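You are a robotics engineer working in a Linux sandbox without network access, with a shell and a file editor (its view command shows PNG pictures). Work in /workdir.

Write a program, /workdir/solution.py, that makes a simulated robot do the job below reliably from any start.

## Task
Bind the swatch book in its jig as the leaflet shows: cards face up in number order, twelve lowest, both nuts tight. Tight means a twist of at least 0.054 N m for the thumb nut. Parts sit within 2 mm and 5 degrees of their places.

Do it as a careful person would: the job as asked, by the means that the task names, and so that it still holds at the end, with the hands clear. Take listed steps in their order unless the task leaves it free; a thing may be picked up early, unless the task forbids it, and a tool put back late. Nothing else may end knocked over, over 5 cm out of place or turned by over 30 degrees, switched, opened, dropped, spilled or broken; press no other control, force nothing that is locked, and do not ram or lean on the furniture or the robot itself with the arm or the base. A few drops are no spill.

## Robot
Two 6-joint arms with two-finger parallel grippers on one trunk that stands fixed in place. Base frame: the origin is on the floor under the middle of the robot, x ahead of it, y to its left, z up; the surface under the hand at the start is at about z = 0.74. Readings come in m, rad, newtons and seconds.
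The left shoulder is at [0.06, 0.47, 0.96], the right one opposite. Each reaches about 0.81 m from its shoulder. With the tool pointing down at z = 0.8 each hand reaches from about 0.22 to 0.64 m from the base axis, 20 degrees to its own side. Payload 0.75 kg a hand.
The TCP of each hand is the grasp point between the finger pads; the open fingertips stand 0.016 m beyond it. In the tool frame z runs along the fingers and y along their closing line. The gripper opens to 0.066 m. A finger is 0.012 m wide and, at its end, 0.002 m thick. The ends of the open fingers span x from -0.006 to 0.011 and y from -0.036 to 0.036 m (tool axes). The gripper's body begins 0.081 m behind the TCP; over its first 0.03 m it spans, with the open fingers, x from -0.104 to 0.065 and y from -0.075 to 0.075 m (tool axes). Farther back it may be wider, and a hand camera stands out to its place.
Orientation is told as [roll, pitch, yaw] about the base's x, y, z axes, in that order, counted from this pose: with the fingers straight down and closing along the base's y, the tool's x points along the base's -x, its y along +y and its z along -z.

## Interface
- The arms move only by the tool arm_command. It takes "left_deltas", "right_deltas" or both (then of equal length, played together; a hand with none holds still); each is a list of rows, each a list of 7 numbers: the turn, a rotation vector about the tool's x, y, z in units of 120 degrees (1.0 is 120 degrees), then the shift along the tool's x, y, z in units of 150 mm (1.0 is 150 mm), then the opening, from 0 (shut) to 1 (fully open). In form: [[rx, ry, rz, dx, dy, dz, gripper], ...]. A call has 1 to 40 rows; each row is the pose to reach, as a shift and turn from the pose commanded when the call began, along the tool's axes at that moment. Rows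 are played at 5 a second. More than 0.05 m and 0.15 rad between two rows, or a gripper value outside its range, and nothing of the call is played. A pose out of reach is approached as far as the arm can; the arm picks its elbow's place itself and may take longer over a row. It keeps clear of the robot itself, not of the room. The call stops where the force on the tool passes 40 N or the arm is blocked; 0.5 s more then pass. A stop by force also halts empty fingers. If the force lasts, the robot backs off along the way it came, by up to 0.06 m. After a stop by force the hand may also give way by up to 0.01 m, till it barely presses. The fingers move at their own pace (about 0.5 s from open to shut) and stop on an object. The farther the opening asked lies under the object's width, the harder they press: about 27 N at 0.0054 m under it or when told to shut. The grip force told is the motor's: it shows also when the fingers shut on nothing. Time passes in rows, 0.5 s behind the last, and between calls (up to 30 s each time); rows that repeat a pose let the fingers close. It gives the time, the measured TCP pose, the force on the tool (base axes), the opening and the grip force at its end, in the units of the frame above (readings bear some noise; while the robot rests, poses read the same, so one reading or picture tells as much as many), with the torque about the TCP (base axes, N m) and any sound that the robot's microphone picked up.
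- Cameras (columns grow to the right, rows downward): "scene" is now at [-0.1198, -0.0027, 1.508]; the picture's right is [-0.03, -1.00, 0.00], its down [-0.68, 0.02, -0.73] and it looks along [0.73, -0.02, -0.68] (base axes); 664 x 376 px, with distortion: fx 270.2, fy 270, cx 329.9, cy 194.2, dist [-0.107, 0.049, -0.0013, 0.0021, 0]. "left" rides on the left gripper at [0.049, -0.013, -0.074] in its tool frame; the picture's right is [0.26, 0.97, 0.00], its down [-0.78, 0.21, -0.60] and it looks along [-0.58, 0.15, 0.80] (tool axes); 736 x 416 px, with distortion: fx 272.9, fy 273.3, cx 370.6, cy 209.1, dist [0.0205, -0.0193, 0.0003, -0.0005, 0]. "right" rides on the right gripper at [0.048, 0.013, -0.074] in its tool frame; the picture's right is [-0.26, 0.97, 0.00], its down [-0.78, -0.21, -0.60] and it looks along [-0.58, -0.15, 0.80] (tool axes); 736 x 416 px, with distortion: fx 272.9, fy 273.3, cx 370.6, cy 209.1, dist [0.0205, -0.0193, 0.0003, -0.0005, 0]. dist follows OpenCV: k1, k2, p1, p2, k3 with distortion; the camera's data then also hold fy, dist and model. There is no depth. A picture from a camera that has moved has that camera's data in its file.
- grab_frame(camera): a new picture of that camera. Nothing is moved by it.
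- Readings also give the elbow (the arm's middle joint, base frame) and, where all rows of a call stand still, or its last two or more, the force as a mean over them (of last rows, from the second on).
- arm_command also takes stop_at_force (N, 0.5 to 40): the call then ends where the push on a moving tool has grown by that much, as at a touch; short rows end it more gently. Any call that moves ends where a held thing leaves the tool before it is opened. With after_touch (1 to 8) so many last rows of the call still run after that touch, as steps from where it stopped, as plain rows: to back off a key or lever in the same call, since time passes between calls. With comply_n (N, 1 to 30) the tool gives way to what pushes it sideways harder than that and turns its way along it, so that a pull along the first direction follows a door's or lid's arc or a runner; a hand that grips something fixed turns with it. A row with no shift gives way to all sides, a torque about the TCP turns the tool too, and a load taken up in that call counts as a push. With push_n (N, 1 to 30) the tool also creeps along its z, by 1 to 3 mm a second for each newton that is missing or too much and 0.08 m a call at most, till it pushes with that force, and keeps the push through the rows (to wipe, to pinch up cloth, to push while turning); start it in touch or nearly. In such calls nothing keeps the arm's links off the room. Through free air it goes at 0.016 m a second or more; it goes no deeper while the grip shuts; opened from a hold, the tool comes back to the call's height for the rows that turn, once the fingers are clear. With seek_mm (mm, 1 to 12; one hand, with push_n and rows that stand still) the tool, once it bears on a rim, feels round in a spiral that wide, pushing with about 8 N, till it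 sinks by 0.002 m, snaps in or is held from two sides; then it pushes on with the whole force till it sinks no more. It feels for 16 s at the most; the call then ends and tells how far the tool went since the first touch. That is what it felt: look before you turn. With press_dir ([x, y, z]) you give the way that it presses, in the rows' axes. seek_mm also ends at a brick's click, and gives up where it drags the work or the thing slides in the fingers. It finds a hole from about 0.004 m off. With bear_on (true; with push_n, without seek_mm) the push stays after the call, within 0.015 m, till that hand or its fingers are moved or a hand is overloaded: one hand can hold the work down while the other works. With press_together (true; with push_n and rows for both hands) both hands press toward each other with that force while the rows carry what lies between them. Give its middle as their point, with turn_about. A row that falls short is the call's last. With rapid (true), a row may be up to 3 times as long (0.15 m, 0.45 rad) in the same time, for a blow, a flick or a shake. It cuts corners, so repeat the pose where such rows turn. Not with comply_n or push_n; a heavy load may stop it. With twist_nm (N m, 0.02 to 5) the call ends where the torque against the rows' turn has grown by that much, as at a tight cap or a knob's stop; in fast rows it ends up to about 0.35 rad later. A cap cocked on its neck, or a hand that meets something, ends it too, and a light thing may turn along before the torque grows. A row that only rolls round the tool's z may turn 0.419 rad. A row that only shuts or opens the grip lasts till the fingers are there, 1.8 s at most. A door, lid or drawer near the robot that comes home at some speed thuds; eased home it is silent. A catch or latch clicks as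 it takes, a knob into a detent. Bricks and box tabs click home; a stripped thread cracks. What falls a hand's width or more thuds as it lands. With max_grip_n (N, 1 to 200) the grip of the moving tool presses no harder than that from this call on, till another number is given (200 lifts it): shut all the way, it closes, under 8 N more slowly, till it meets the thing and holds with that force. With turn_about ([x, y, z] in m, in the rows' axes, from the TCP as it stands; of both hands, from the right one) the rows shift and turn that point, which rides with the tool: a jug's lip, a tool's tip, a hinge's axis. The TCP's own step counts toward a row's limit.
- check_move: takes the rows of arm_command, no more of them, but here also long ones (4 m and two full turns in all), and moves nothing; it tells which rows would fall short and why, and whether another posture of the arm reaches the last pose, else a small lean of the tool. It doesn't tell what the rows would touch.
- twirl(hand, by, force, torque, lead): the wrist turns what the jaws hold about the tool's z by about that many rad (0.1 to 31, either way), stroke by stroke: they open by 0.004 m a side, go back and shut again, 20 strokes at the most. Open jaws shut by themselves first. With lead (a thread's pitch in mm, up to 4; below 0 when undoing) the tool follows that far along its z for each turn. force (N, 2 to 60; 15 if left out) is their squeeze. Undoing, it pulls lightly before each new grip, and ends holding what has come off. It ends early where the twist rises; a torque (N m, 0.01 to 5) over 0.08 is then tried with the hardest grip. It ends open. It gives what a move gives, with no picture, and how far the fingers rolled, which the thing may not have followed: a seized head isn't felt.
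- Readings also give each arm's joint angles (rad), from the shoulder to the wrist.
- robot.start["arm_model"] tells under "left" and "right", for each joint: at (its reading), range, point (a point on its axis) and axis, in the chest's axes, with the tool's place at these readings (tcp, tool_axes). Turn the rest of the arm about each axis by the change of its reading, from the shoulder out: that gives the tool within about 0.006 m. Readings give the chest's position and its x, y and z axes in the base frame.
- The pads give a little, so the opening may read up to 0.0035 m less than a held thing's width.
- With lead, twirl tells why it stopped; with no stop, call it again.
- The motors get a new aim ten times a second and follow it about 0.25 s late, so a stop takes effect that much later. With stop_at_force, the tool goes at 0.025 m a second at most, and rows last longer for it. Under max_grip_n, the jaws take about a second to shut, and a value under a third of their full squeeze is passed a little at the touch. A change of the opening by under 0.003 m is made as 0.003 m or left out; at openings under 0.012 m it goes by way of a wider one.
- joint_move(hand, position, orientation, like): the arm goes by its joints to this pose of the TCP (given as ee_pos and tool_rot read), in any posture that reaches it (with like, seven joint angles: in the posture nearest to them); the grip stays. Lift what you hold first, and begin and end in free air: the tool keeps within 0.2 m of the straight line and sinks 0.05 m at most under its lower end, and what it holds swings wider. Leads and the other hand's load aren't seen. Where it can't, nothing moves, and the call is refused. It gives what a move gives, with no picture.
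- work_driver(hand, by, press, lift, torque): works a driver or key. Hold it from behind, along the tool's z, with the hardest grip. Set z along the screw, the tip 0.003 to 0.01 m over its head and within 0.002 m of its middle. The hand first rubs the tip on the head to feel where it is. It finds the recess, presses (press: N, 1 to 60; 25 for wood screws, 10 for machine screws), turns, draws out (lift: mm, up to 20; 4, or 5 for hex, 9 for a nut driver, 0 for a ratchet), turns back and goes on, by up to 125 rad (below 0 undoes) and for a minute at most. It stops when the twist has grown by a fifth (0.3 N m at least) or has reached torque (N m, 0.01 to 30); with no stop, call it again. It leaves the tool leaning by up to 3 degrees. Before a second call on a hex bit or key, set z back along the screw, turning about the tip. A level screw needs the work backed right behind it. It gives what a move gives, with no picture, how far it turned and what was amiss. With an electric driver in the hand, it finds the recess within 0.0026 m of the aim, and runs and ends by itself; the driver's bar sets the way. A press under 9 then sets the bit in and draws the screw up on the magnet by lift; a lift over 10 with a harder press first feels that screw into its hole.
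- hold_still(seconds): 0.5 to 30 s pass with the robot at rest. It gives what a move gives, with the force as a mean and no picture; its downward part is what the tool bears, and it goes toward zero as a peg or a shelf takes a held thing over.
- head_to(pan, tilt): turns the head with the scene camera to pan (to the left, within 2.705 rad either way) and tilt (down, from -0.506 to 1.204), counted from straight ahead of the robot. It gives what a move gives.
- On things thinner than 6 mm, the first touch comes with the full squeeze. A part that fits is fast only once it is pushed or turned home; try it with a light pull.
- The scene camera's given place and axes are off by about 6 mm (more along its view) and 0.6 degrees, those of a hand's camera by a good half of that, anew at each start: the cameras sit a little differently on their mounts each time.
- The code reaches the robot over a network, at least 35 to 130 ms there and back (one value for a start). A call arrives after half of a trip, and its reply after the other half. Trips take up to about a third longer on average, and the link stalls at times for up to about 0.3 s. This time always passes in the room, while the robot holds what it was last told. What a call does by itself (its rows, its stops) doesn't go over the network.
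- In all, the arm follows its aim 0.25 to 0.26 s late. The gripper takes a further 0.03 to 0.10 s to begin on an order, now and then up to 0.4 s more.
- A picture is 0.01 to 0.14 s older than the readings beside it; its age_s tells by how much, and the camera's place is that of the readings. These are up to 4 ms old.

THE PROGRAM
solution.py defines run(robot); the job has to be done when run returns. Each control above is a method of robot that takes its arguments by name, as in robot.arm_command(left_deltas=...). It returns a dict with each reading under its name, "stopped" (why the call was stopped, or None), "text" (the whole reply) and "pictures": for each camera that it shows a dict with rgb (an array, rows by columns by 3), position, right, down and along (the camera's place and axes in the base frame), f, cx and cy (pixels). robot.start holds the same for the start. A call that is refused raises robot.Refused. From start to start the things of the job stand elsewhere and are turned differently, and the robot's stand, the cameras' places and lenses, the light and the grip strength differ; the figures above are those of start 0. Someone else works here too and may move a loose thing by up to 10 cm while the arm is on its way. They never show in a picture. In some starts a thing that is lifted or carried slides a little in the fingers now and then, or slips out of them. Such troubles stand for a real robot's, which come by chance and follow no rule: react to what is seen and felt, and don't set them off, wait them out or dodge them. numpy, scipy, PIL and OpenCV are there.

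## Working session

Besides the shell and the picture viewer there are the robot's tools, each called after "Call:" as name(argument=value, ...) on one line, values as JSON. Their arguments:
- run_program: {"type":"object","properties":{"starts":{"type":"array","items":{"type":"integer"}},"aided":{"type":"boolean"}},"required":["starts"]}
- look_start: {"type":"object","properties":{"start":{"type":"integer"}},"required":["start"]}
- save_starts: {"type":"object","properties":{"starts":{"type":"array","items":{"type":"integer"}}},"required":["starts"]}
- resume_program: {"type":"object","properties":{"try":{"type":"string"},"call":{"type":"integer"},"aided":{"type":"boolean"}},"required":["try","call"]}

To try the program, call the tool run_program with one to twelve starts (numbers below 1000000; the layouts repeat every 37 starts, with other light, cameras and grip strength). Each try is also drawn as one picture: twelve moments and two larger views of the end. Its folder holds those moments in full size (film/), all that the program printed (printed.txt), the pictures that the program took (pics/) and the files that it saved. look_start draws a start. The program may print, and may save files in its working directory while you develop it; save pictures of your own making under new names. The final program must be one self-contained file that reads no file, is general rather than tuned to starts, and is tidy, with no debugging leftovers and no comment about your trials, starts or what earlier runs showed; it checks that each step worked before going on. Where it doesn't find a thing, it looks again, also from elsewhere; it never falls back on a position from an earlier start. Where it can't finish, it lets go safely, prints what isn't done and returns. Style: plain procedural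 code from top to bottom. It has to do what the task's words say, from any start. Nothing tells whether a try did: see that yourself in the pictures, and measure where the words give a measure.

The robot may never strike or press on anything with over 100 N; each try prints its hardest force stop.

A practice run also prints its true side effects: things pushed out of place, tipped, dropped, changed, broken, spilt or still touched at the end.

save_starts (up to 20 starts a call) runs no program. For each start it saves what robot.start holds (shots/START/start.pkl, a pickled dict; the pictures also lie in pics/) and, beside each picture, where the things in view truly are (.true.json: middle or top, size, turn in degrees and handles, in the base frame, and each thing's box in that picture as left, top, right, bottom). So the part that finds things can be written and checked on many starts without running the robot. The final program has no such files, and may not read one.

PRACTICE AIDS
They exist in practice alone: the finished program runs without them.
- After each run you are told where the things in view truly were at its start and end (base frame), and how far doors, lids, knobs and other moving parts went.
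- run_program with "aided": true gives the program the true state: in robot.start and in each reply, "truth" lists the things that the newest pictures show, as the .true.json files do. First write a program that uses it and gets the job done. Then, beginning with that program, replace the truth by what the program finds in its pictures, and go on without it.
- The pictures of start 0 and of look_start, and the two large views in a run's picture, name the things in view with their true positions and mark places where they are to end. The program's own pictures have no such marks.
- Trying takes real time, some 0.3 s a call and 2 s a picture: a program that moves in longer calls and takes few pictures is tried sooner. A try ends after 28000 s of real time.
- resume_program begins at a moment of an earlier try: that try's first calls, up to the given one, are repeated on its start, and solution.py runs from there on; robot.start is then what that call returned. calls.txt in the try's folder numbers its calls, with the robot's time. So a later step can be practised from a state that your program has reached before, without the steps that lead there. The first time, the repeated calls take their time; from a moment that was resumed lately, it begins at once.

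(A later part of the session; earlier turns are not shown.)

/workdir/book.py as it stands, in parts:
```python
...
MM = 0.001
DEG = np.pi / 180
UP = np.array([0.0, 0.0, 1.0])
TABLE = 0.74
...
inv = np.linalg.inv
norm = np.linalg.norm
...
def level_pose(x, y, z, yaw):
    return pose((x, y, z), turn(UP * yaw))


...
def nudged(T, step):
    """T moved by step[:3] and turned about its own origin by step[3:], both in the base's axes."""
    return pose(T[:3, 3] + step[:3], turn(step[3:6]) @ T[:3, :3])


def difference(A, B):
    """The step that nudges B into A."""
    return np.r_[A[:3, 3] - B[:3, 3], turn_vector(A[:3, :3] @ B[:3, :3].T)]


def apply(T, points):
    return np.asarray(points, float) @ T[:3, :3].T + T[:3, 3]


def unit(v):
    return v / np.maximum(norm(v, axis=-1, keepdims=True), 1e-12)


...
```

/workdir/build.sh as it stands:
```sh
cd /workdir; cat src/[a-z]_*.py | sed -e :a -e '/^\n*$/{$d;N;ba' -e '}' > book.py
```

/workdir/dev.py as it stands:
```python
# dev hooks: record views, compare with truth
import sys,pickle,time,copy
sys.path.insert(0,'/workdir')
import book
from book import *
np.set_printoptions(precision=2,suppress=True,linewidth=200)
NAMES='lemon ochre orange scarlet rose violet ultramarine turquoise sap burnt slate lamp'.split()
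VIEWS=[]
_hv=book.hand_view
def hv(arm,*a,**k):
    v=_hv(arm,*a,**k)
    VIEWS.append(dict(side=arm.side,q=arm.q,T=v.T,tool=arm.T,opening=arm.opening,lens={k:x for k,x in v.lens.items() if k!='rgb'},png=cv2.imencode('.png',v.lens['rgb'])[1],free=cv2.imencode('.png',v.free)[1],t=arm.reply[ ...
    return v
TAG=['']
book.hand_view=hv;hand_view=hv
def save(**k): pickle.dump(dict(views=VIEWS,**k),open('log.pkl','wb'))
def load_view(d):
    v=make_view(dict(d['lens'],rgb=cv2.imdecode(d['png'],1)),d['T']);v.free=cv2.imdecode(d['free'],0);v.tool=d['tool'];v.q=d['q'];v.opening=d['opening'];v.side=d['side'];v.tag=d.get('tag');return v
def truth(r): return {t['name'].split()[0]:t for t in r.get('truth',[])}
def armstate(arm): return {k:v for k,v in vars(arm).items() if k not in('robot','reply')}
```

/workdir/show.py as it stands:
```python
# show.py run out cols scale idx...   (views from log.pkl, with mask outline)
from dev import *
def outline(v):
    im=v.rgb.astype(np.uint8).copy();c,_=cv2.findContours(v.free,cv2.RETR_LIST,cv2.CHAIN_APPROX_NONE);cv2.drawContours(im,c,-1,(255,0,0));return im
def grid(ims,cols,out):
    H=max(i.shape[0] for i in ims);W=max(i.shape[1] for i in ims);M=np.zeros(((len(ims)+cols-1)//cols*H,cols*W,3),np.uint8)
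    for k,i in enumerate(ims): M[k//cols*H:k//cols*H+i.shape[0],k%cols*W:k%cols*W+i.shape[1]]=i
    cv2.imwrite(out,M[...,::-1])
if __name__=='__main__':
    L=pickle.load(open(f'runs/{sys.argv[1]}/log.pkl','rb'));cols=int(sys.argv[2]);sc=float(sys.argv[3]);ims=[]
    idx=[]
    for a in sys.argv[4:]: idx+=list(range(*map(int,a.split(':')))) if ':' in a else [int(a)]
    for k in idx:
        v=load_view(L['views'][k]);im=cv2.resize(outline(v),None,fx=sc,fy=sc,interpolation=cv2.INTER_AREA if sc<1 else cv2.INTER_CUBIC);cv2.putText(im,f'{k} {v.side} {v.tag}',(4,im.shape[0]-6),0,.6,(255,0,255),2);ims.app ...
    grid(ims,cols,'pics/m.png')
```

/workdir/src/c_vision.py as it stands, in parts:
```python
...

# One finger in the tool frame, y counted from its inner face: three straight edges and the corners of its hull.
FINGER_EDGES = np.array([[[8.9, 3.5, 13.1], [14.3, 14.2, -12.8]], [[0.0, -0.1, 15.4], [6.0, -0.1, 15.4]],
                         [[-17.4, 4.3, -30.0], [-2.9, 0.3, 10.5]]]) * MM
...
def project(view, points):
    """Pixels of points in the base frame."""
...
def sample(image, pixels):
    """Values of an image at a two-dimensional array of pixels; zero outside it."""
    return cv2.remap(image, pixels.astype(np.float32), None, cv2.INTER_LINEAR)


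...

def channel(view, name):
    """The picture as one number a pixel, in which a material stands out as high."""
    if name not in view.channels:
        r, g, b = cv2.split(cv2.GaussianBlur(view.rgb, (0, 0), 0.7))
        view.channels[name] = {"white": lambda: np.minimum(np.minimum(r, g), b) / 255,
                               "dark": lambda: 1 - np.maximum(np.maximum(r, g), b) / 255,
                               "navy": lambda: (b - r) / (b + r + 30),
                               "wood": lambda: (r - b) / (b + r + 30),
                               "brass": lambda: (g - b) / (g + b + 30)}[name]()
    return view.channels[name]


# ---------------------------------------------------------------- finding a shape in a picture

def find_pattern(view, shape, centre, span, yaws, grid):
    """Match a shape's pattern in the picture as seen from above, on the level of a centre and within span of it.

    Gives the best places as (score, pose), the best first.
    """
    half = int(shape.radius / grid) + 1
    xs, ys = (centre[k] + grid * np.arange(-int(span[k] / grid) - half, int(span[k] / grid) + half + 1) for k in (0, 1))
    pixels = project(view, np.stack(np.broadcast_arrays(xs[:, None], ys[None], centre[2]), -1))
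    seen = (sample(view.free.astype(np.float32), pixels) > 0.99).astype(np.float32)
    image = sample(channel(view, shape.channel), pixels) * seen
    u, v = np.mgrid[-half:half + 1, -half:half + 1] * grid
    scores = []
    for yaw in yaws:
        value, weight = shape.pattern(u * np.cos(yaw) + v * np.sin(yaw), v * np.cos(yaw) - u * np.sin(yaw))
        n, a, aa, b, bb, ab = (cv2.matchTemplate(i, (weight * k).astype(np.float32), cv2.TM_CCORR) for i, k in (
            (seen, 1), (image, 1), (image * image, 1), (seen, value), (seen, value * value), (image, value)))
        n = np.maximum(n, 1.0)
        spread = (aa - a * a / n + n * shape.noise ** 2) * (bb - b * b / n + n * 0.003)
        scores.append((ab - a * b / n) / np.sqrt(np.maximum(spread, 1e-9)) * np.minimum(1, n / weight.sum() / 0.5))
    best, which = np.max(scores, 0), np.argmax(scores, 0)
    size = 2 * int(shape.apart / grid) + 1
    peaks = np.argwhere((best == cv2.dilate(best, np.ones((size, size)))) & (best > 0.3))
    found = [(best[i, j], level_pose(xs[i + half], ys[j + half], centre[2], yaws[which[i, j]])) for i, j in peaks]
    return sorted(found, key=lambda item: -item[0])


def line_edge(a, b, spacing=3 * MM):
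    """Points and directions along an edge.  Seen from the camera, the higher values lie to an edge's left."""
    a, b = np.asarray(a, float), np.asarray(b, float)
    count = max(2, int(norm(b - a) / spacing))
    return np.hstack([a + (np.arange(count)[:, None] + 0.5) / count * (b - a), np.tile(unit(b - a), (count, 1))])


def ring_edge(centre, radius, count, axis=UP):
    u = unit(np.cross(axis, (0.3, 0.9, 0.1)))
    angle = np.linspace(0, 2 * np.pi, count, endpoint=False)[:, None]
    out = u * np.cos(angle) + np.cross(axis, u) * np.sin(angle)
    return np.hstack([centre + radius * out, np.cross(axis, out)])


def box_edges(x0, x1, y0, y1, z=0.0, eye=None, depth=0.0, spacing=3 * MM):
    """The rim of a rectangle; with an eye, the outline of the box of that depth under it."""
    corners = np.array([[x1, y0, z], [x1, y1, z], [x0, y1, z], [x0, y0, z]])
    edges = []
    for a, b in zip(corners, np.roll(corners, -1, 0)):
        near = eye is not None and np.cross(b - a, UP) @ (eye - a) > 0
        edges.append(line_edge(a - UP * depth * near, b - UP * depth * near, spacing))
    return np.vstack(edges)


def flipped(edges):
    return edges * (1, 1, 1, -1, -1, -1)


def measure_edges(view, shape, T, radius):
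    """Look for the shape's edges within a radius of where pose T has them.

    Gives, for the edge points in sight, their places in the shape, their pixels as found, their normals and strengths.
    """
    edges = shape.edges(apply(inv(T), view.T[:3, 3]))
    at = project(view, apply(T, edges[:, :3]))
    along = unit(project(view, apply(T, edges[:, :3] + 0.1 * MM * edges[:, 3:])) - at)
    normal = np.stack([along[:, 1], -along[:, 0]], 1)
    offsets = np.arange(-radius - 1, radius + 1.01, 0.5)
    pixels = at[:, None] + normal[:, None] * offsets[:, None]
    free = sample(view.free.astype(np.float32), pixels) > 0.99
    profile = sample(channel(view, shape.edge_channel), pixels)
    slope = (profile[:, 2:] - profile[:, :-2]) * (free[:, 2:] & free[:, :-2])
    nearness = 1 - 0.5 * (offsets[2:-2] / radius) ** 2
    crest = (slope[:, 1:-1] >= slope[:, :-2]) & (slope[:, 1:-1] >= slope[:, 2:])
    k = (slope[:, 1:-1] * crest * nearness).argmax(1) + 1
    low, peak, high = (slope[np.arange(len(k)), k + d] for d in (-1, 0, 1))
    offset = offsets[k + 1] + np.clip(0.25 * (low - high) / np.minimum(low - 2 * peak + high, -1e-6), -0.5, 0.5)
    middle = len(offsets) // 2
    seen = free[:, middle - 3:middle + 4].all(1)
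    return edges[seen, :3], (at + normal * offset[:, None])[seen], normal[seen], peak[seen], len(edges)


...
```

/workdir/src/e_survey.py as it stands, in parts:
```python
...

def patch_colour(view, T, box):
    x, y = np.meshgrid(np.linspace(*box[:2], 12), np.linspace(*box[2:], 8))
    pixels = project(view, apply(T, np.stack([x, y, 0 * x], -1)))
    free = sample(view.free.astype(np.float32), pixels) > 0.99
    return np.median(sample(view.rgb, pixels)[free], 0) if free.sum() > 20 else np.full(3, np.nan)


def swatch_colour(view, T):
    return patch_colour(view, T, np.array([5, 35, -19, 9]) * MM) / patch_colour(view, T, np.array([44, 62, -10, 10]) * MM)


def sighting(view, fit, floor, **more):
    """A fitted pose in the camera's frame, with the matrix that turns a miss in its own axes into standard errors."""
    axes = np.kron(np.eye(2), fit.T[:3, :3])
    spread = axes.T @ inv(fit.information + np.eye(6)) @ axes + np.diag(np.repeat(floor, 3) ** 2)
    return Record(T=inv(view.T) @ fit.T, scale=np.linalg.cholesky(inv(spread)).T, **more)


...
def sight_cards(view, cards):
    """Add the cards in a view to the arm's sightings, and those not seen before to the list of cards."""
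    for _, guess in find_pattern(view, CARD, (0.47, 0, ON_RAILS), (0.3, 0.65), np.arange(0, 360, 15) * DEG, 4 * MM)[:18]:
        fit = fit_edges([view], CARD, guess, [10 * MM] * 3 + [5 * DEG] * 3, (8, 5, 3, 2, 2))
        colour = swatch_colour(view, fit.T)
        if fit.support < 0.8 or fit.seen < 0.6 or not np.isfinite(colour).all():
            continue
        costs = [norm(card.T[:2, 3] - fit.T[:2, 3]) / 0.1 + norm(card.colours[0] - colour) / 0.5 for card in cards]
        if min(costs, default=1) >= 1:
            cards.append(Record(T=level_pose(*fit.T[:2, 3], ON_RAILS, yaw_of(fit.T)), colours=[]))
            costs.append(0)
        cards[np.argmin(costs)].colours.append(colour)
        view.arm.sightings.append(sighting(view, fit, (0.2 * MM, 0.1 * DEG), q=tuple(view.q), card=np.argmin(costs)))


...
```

View /workdir/pics/m.png

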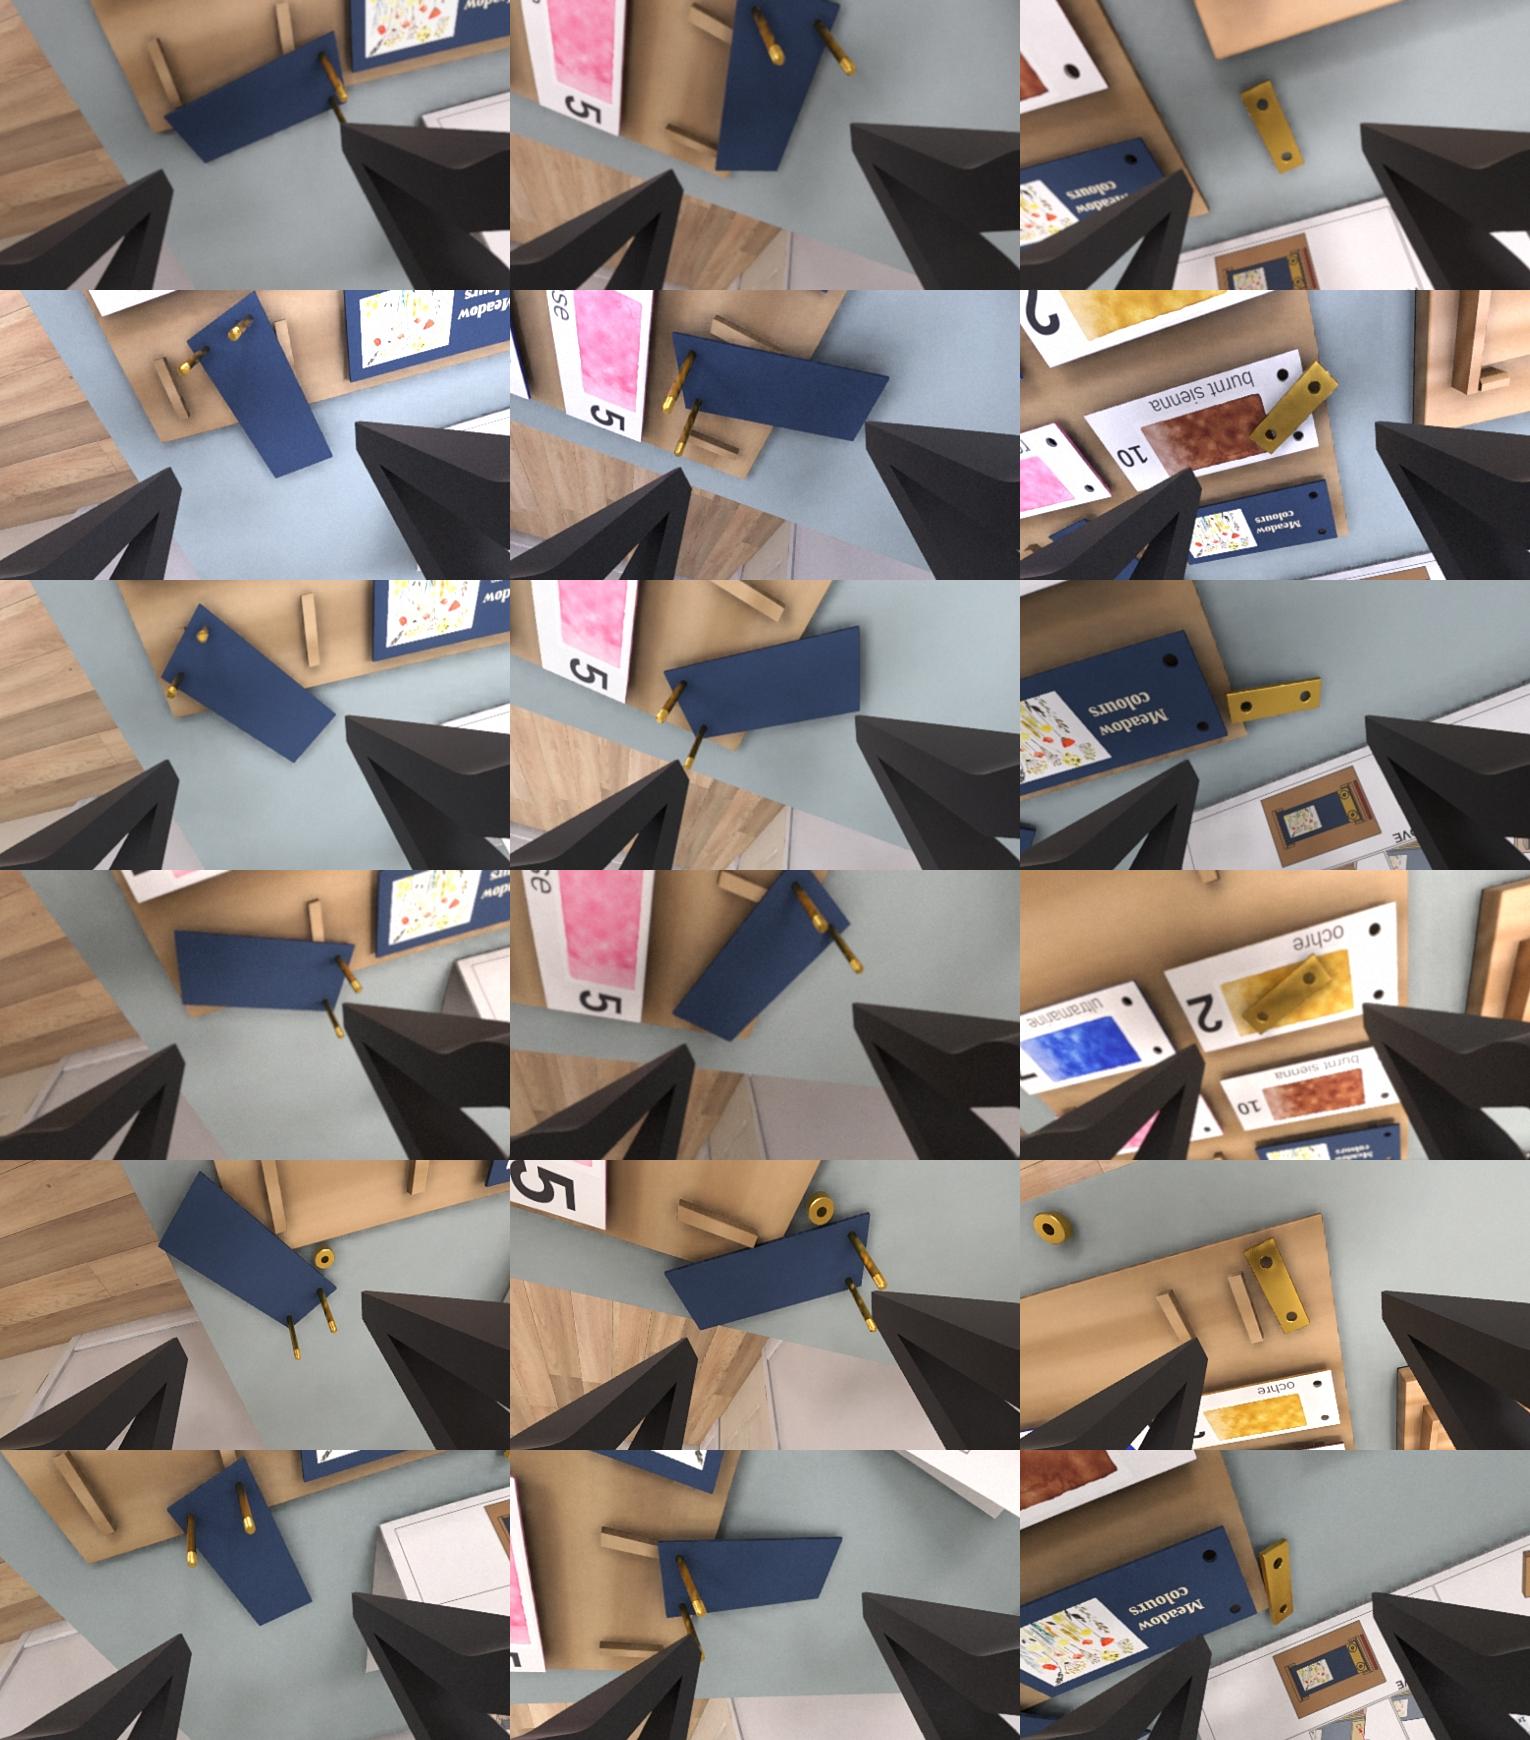

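```bash
cd /workdir; python - <<'E'
s=open('src/c_vision.py').read()
a=s.index("def channel(view, name):");b=s.index("# ---------------------------------------------------------------- finding a shape")
s=s[:a]+'''def channel(view, name):
    """The picture in colour, or as one number a pixel in which a material stands out as high."""
    if name not in view.channels:
        smooth = cv2.GaussianBlur(view.rgb, (0, 0), 0.7) / 255
        r, g, b = cv2.split(smooth)
        view.channels[name] = {"colour": lambda: smooth,
                               "white": lambda: np.minimum(np.minimum(r, g), b),
                               "dark": lambda: 1 - np.maximum(np.maximum(r, g), b),
                               "navy": lambda: 1.5 * (b - r) / (b + r + 0.12),
                               "red": lambda: 2.5 * (r - g) / (r + g + 0.12),
                               "brass": lambda: (g - b) / (g + b + 0.12)}[name]()
    return view.channels[name]


def unhidden(view, pixels):
    return sample(view.free.astype(np.float32), pixels) > 0.99


def patch(view, name, T, box):
    """A channel's values over a rectangle of a part's face, as far as that is in sight."""
    x, y = np.meshgrid(np.linspace(*box[:2], 24), np.linspace(*box[2:], 12))
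    pixels = project(view, apply(T, np.stack([x, y, 0 * x], -1)))
    return sample(channel(view, name), pixels)[unhidden(view, pixels)]


'''+s[b:]
s=s.replace('''def find_pattern(view, shape, centre, span, yaws, grid):
    """Match a shape's pattern in the picture as seen from above, on the level of a centre and within span of it.

    Gives the best places as (score, pose), the best first.
    """
    half =''','''def find_pattern(view, shape, name, centre, span):
    """Match a shape's pattern in a channel as seen from above, on the level of a centre and within span of it.

    Gives the poses that match, the best first.
    """
    grid, yaws = shape.grid, shape.yaws
    half =''')
s=s.replace("xs, ys = (centre[k] + grid * np.arange(-int(span[k] / grid) - half, int(span[k] / grid) + half + 1) for k in (0, 1))","xs, ys = (centre[k] + grid * np.arange(-int(span / grid) - half, int(span / grid) + half + 1) for k in (0, 1))")
s=s.replace("seen = (sample(view.free.astype(np.float32), pixels) > 0.99).astype(np.float32)","seen = unhidden(view, pixels).astype(np.float32)")
s=s.replace("channel(view, shape.channel)","channel(view, name)").replace("n * shape.noise ** 2","n * CONTRAST ** 2")
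s=s.replace("size = 2 * int(shape.apart / grid) + 1","size = 2 * (half // 3) + 1")
s=s.replace('''    found = [(best[i, j], level_pose(xs[i + half], ys[j + half], centre[2], yaws[which[i, j]])) for i, j in peaks]
    return sorted(found, key=lambda item: -item[0])
''','''    return [level_pose(xs[i + half], ys[j + half], centre[2], yaws[which[i, j]])
            for i, j in sorted(peaks, key=lambda peak: -best[tuple(peak)])]
''')
a=s.index("def ring_edge(");b=s.index("def box_edges(")
s=s[:a]+'''def ring_edge(centre, radius, count):
    angle = np.linspace(0, 2 * np.pi, count, endpoint=False)[:, None]
    out = np.hstack([np.cos(angle), np.sin(angle), 0 * angle])
    return np.hstack([centre + radius * out, np.cross(UP, out)])


def cylinder_edges(top, radius, height, eye, count):
    """The outline of an upright cylinder as seen from an eye."""
    ring, down = ring_edge(top, radius, count), UP * height
    near = ((ring[:, :2] - top[:2]) * (eye[:2] - ring[:, :2])).sum(1) > 0
    ring[near, :3] -= down
    spacing = 2 * np.pi * radius / count * norm(eye - top) / max(norm((eye - top)[:2]), 1 * MM)
    side = radius * unit(np.cross(UP, eye - top))
    if spacing > height / 2:
        return ring
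    return np.vstack([ring, line_edge(top - side, top - side - down, spacing),
                      line_edge(top + side - down, top + side, spacing)])


'''+s[b:]
s=s[:s.index("def measure_edges(")]+'''def measure_edges(view, name, edges, T, radius):
    """Look for edges in a channel, within a radius of where pose T has them.

    Gives, for the points in sight, their places in the shape, their pixels as found, their normals and strengths.
    """
    at = project(view, apply(T, edges[:, :3]))
    along = unit(project(view, apply(T, edges[:, :3] + 0.1 * MM * edges[:, 3:])) - at)
    normal = np.stack([along[:, 1], -along[:, 0]], 1)
    offsets = np.arange(-radius - 1, radius + 1.01, 0.5)
    pixels = at[:, None] + normal[:, None] * offsets[:, None]
    free, profile = unhidden(view, pixels), sample(channel(view, name), pixels)
    slope = profile[:, 2:] - profile[:, :-2]
    slope = (norm(slope, axis=2) if name == "colour" else slope) * (free[:, 2:] & free[:, :-2]) / CONTRAST
    nearness = 1 - 0.6 * (offsets[2:-2] / radius) ** 2
    crest = (slope[:, 1:-1] >= slope[:, :-2]) & (slope[:, 1:-1] >= slope[:, 2:])
    k = (np.tanh(slope[:, 1:-1] / 3) * crest * nearness).argmax(1) + 1
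    low, peak, high = (slope[np.arange(len(k)), k + d] for d in (-1, 0, 1))
    offset = offsets[k + 1] + np.clip(0.25 * (low - high) / np.minimum(low - 2 * peak + high, -1e-6), -0.5, 0.5)
    middle = len(offsets) // 2
    seen = free[:, middle - 3:middle + 4].all(1)
    return Record(view=view, points=edges[seen, :3], pixels=(at + normal * offset[:, None])[seen], normals=normal[seen],
                  strength=(peak * crest[np.arange(len(k)), k - 1])[seen], count=len(edges))


def fit_edges(views, shape, guess, doubt, radii=(8, 5, 3, 2, 2)):
    """The pose that lays the shape's edges on those in the views.  doubt is the guess's standard error, six numbers.

    The result also tells what share of the edges is in sight, what share of those was found, and the fit's information.
    """
    T, kinds = guess, len(shape.channels)
    swell = np.zeros(kinds)                     # by how many pixels each channel's high areas spread
    prior = np.diag(np.r_[doubt, [0.4] * kinds] ** -2.0)
    for radius in radii:
        found = [measure_edges(view, name, edges, T, radius) for view in views
                 for name, edges in zip(shape.channels, shape.edges(apply(inv(T), view.T[:3, 3])))]
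        strength = np.concatenate([f.strength for f in found])
        kind = np.eye(kinds)[np.concatenate([np.full(len(f.points), k % kinds) for k, f in enumerate(found)])]
        if len(strength) < 6:
            return Record(T=guess, seen=0.0, support=0.0, information=prior[:6, :6])

        def misses(T):
            return kind @ swell + np.concatenate([((project(f.view, apply(T, f.points)) - f.pixels) * f.normals).sum(1)
                                                  for f in found])

        miss = misses(T)
        J = np.column_stack([(misses(nudged(T, step)) - miss) / 1e-5 for step in 1e-5 * np.eye(6)] + [kind])
        for scale in (radius / 2, radius / 3, radius / 4):
            weight = np.clip(strength, 0, 1) ** 2 / (1 + (miss / scale) ** 2) ** 2 / (2 * scale) ** 2
            information = J.T @ (J * weight[:, None])
            step = -np.linalg.solve(information + prior, J.T @ (weight * miss) + prior @ np.r_[difference(T, guess), swell])
            T, swell = nudged(T, step), swell + step[6:]
            miss = misses(T)
    good = (np.abs(miss) < 1.0) & (strength > 0.5)
    return Record(T=T, seen=len(good) / sum(f.count for f in found), support=((good @ kind + 1) / (kind.sum(0) + 2)).min(),
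                  information=inv(inv(information + prior)[:6, :6]) - prior[:6, :6])


'''
s=s.replace('''# One finger in''','''CONTRAST = 0.04                                 # a channel's change per pixel that counts as a clear edge

# One finger in''')
open('src/c_vision.py','w').write(s)
E
cat > src/d_shapes.py <<'E'
# ---------------------------------------------------------------- the things of the job

LENGTH, WIDTH, THICK = 130 * MM, 56 * MM, 3 * MM                # of cards and covers
HOLES = np.array([[54, 18, 0], [54, -18, 0]]) * MM
HOLE_RADIUS = 3.25 * MM
POST_HEIGHT, POST_RADIUS = 50 * MM, 2.5 * MM
BAR_THICK, NUT_HEIGHT, NUT_RADIUS = 4 * MM, 8 * MM, 8 * MM
JIG_BASE, JIG_BED, JIG_WALLS = 18 * MM, 28 * MM, 34 * MM        # heights; the jig's frame lies on its base's top
BOARD_TOP, RAIL_TOP = TABLE + 6 * MM, TABLE + 14 * MM
ON_RAILS = RAIL_TOP + THICK

# Rectangles in a part's frame: x from, x to, y from, y to.
PLATE = np.array([-LENGTH, LENGTH, -WIDTH, WIDTH]) / 2
SWATCH = np.array([-37, 39, -23.2, 12.8]) * MM
COVER_PICTURE = np.array([-56.5, 0, -20.4, 20.4]) * MM
BAR_PLATE = np.array([-9, 9, -28, 28]) * MM
JIG_PLATE = np.array([-85, 85, -60, 60]) * MM
JIG_STRIPE = np.array([76, 81, -34, 34]) * MM


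def inside(x, y, box, margin=0.0):
    return (x > box[0] - margin) & (x < box[1] + margin) & (y > box[2] - margin) & (y < box[3] + margin)


def hole_edges(holes):
    return np.vstack([ring_edge(hole, HOLE_RADIUS, 16) for hole in holes])


def post_edges(eye, stack=0.0):
    """The outline of the back cover's posts above a stack of that height."""
    height = POST_HEIGHT - 0.5 * MM
    return np.vstack([cylinder_edges(hole + UP * height, POST_RADIUS, height - stack, eye, 12) for hole in HOLES])


def card_pattern(x, y):
    ink = inside(x, y, SWATCH) * np.interp(x, SWATCH[:2] * (1, -0.4), (0.3, 0.7))
    ink += 0.25 * inside(x, y, np.array([-61, -44, -14, 9]) * MM)
    return 0.4 + 0.6 * inside(x, y, PLATE) - ink, inside(x, y, PLATE, 7 * MM)


def bar_pattern(x, y):
    return inside(x, y, BAR_PLATE) * 1.0, inside(x, y, BAR_PLATE, 4 * MM) & (np.hypot(x, abs(y) - 18 * MM) > 4 * MM)


def nut_pattern(x, y):
    r = np.hypot(x, y)
    return (r < NUT_RADIUS) * np.where(r < 3 * MM, 0.6, 1.0), r < NUT_RADIUS + 6 * MM


def finger_shape(opening):
    edges = np.vstack([line_edge(b, a, 2 * MM) for a, b in FINGER_EDGES + (0, opening / 2, 0)])
    return Record(channels=["dark"], edges=lambda eye: [np.vstack([edges, flipped(edges) * (1, -1, 1, 1, -1, 1)])])


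def posts_shape(stack):
    return Record(channels=["colour"], edges=lambda eye: [post_edges(eye, stack)])


# A shape has a pattern (values and where they count) to find it by in some channels, on a grid and at some yaws,
# and for each of its own channels a set of edges to fit it by.
CARD = Record(pattern=card_pattern, found_in=["white"], radius=80 * MM, grid=4 * MM, yaws=np.arange(0, 360, 15) * DEG,
              channels=["white"],
              edges=lambda eye: [np.vstack([box_edges(*PLATE), flipped(hole_edges(HOLES)),
                                            flipped(box_edges(*SWATCH, spacing=5 * MM))])])
FRONT = Record(pattern=lambda x, y: (1.0 * inside(x, y, PLATE) - inside(x, y, COVER_PICTURE), inside(x, y, PLATE, 7 * MM)),
               found_in=["navy"], radius=80 * MM, grid=4 * MM, yaws=CARD.yaws, channels=["navy", "white"],
               edges=lambda eye: [box_edges(*PLATE, eye=eye, depth=THICK), box_edges(*COVER_PICTURE)])
BACK = Record(pattern=lambda x, y: (1.0 * inside(x, y, PLATE), inside(x, y, PLATE, 10 * MM)),
              found_in=["navy"], radius=84 * MM, grid=4 * MM, yaws=CARD.yaws[:12], channels=["navy", "colour"],
              edges=lambda eye: [box_edges(*PLATE, eye=eye, depth=THICK), post_edges(eye)])
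BAR = Record(pattern=bar_pattern, found_in=["brass", "dark"], radius=35 * MM, grid=2 * MM, yaws=CARD.yaws[:12],
             channels=["colour", "colour"],
             edges=lambda eye: [box_edges(*BAR_PLATE, eye=eye, depth=BAR_THICK, spacing=2 * MM),
                                hole_edges(HOLES * (0, 1, 0))])
NUT = Record(pattern=nut_pattern, found_in=["brass", "dark", "white"], radius=14 * MM, grid=1 * MM, yaws=[0.0],
             channels=["colour", "dark"],
             edges=lambda eye: [cylinder_edges(np.zeros(3), NUT_RADIUS, NUT_HEIGHT, eye, 32),
                                ring_edge(np.zeros(3), 2.7 * MM, 16)])
JIG = Record(pattern=lambda x, y: (0.4 * inside(x, y, JIG_PLATE) + inside(x, y, JIG_STRIPE), inside(x, y, JIG_PLATE, 12 * MM)),
             found_in=["red"], radius=120 * MM, grid=4 * MM, yaws=np.arange(0, 360, 10) * DEG, channels=["red", "red"],
             edges=lambda eye: [box_edges(*JIG_PLATE, eye=eye, depth=JIG_BASE), box_edges(*JIG_STRIPE, spacing=2 * MM)])


E
python - <<'E'
s=open('/workdir/src/e_survey.py').read()
a=s.index("def patch_colour");b=s.index("def sighting")
s=s[:a]+'''def swatch_colour(view, T):
    """A card's swatch as a share of its white; None if too little of it is in sight."""
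    swatch, face = patch(view, "colour", T, np.array([-12, 36, -20, 10]) * MM), patch(view, "colour", T, 0.95 * PLATE)
    return np.median(swatch, 0) / np.percentile(face, 85, axis=0) if len(swatch) > 100 else None


'''+s[b:]
s=s.replace('''    for _, guess in find_pattern(view, CARD, (0.47, 0, ON_RAILS), (0.3, 0.65), np.arange(0, 360, 15) * DEG, 4 * MM)[:18]:
        fit = fit_edges([view], CARD, guess, [10 * MM] * 3 + [5 * DEG] * 3, (8, 5, 3, 2, 2))
        colour = swatch_colour(view, fit.T)
        if fit.support < 0.8 or fit.seen < 0.6 or not np.isfinite(colour).all():
            continue
''','''    for guess in find_pattern(view, CARD, "white", (*view.T[:2, 3], ON_RAILS), 0.4)[:18]:
        fit = fit_edges([view], CARD, guess, [10 * MM] * 3 + [5 * DEG] * 3)
        colour, ray = swatch_colour(view, fit.T), view.T[:3, 3] - fit.T[:3, 3]
        if fit.support < 0.8 or fit.seen < 0.6 or colour is None or norm(ray) > 0.5 or unit(ray)[2] < 0.5:
            continue
''')
open('/workdir/src/e_survey.py','w').write(s)
E
sh build.sh
cat > t4.py <<'E'
from show import *
import glob
def draw(im,v,shape,T,c):
    for e in shape.edges(apply(inv(T),v.T[:3,3])):
        for u in project(v,apply(T,e[:,:3])): cv2.circle(im,tuple(u.round().astype(int)),0,c,-1)
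def tpose(t,h):
    return level_pose(*t['centre'][:2],t['centre'][2]+h,np.radians(t['yaw']+180))
if __name__=='__main__':
  col=[[] for _ in range(12)]
  for f in sorted(glob.glob('runs/00[89]_*/log.pkl')):
    L=pickle.load(open(f,'rb'));tr=L['truth'];V=[load_view(d) for d in L['views']];print(f)
    for v in V[2:]:
        for n,T in L['cards'].items():
            if norm(v.T[:3,3]-T[:3,3])<.35 and not('start4' in f and n==9):
                ft=fit_edges([v],CARD,T,[.01]*3+[.08]*3)
                if ft.support>.9 and ft.seen>.8 and (c:=swatch_colour(v,ft.T)) is not None: col[n-1].append(c)
    for name,shape,z,key in(('jig',JIG,TABLE+JIG_BASE,'binding'),('front',FRONT,ON_RAILS,'front'),('back',BACK,TABLE+.01,'back'),('bar',BAR,TABLE+.012,'spine')):
        good=[];bad=[];t0=time.time()
        for v in V:
            if v.tag!='sweep': continue
            for ch in shape.found_in:
              for i,g in enumerate(find_pattern(v,shape,ch,(*v.T[:2,3],z),.25)[:4]):
                d=[.006]*2+[.001,.005,.005,.1] if name in('jig','front') else [.008]*3+[.15,.15,.1]
                ft=max([fit_edges([v],shape,g@level_pose(0,0,0,a),d) for a in((0,np.pi) if name=='back' else (0,))],key=lambda f:f.support)
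                if ft.seen>.5: (good if norm(ft.T[:2,3]-tr[key]['centre'][:2])<.018 else bad).append((round(ft.support,2),ch[0]+str(i)))
        print(' ',name,' '.join(f'{a}{b}' for a,b in sorted(good)[::-1][:6]),'| bad',' '.join(f'{a}{b}' for a,b in sorted(bad)[::-1][:3]),f'{time.time()-t0:.1f}s')
  for c in col: print(len(c),np.median(c,0),np.min(c,0),np.max(c,0))
E
python t4.py
```

```text
runs/008_start3/log.pkl
  jig 0.99r0 | bad 0.35r0 0.23r1 0.04r3 0.5s
  front 0.97n0 | bad 0.26n0 0.24n1 0.23n0 0.4s
  back 0.87n0 0.85n0 | bad 0.34n3 0.34n2 0.31n0 0.6s
  bar 0.91b0 | bad 0.52b3 0.5d1 0.47b2 1.2s
runs/008_start4/log.pkl
  jig 0.5r0 | bad 0.34r1 0.16r2 0.13r2 0.5s
  front 0.9n0 | bad 0.34n0 0.3n3 0.25n1 0.4s
  back 0.63n0 0.54n3 | bad 0.46n2 0.33n1 0.31n1 0.6s
  bar 0.97b0 0.97b0 | bad 0.72b3 0.47d3 0.47b2 1.1s
runs/009_start17/log.pkl
  jig 0.93r0 0.57r0 0.54r1 | bad 0.36r0 0.34r3 0.2r3 0.7s
  front 0.98n0 0.97n0 0.97n0 | bad 0.27n3 0.27n2 0.25n0 0.6s
  back 0.16n1 | bad 0.52n0 0.46n2 0.3n2 0.9s
  bar 0.97b0 0.97b0 | bad 0.71b2 0.63d2 0.62b1 1.9s
runs/009_start19/log.pkl
  jig 0.97r1 0.88r0 | bad 0.47r2 0.31r3 0.2r3 0.8s
  front 0.98n1 0.98n0 0.98n0 | bad 0.47n2 0.32n2 0.29n1 0.6s
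  back 0.77n0 0.42n1 | bad 0.41n3 0.36n0 0.35n2 0.9s
  bar 0.91b1 0.9b0 0.42b0 | bad 0.74b0 0.71b2 0.57b0 1.9s
runs/009_start24/log.pkl
  jig 0.98r0 0.85r0 0.55r0 | bad 0.44r1 0.42r3 0.27r3 0.8s
  front 0.98n0 0.97n0 0.95n1 | bad 0.33n2 0.31n0 0.28n2 0.6s
  back 0.8n2 0.38n0 | bad 0.52n3 0.48n2 0.44n3 0.9s
  bar 0.8b0 0.71b0 0.66b0 | bad 0.74b1 0.71b2 0.53d3 1.9s
runs/009_start25/log.pkl
  jig 0.88r0 0.12r0 | bad 0.41r1 0.23r3 0.22r2 0.8s
  front 0.97n1 0.94n1 0.86n0 | bad 0.3n3 0.3n2 0.24n0 0.6s
  back 0.93n1 0.42n1 | bad 0.46n0 0.3n3 0.3n3 0.9s
  bar 0.79d1 0.71d0 0.53b2 0.38b0 0.32b0 0.26b1 | bad 0.6d3 0.54d1 0.52d0 1.9s
runs/009_start29/log.pkl
  jig 0.95r0 0.82r1 0.57r0 | bad 0.45r2 0.43r0 0.22r3 0.8s
  front 0.98n0 0.98n0 0.98n0 | bad 0.45n1 0.25n3 0.25n3 0.6s
  back 0.93n2 0.44n0 | bad 0.49n3 0.43n1 0.36n2 0.9s
  bar 0.97b0 0.94b0 0.92b0 | bad 0.82b3 0.74b1 0.67b2 1.9s
runs/009_start36/log.pkl
  jig 0.82r1 0.12r0 | bad 0.37r0 0.3r3 0.22r2 0.7s
  front 0.98n0 0.98n0 0.97n1 | bad 0.58n3 0.3n3 0.28n2 0.6s
  back 0.67n1 | bad 0.43n1 0.37n1 0.33n2 0.9s
  bar 0.5b0 0.47b0 0.47b0 | bad 0.68b0 0.56b2 0.49d2 1.8s
22 [1.   0.99 0.31] [0.96 0.93 0.17] [1.   1.   0.72]
54 [0.91 0.71 0.29] [0.71 0.52 0.19] [1.   0.95 0.49]
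10 [1.   0.54 0.23] [0.95 0.48 0.16] [1.   0.63 0.3 ]
2 [0.96 0.24 0.28] [0.92 0.2  0.22] [0.99 0.29 0.35]
28 [1.   0.65 0.78] [0.9  0.54 0.66] [1.   0.81 1.  ]
30 [0.54 0.28 0.72] [0.39 0.21 0.53] [0.67 0.37 0.95]
41 [0.25 0.35 0.82] [0.21 0.31 0.74] [0.36 0.46 0.99]
22 [0.24 0.86 0.88] [0.19 0.79 0.8 ] [0.31 0.99 0.99]
13 [0.36 0.65 0.28] [0.3  0.61 0.22] [0.45 0.77 0.35]
36 [0.65 0.36 0.26] [0.51 0.28 0.19] [0.78 0.46 0.39]
6 [0.69 0.73 0.77] [0.68 0.72 0.76] [0.78 0.81 0.85]
20 [0.26 0.26 0.28] [0.23 0.23 0.25] [0.36 0.35 0.37]
```

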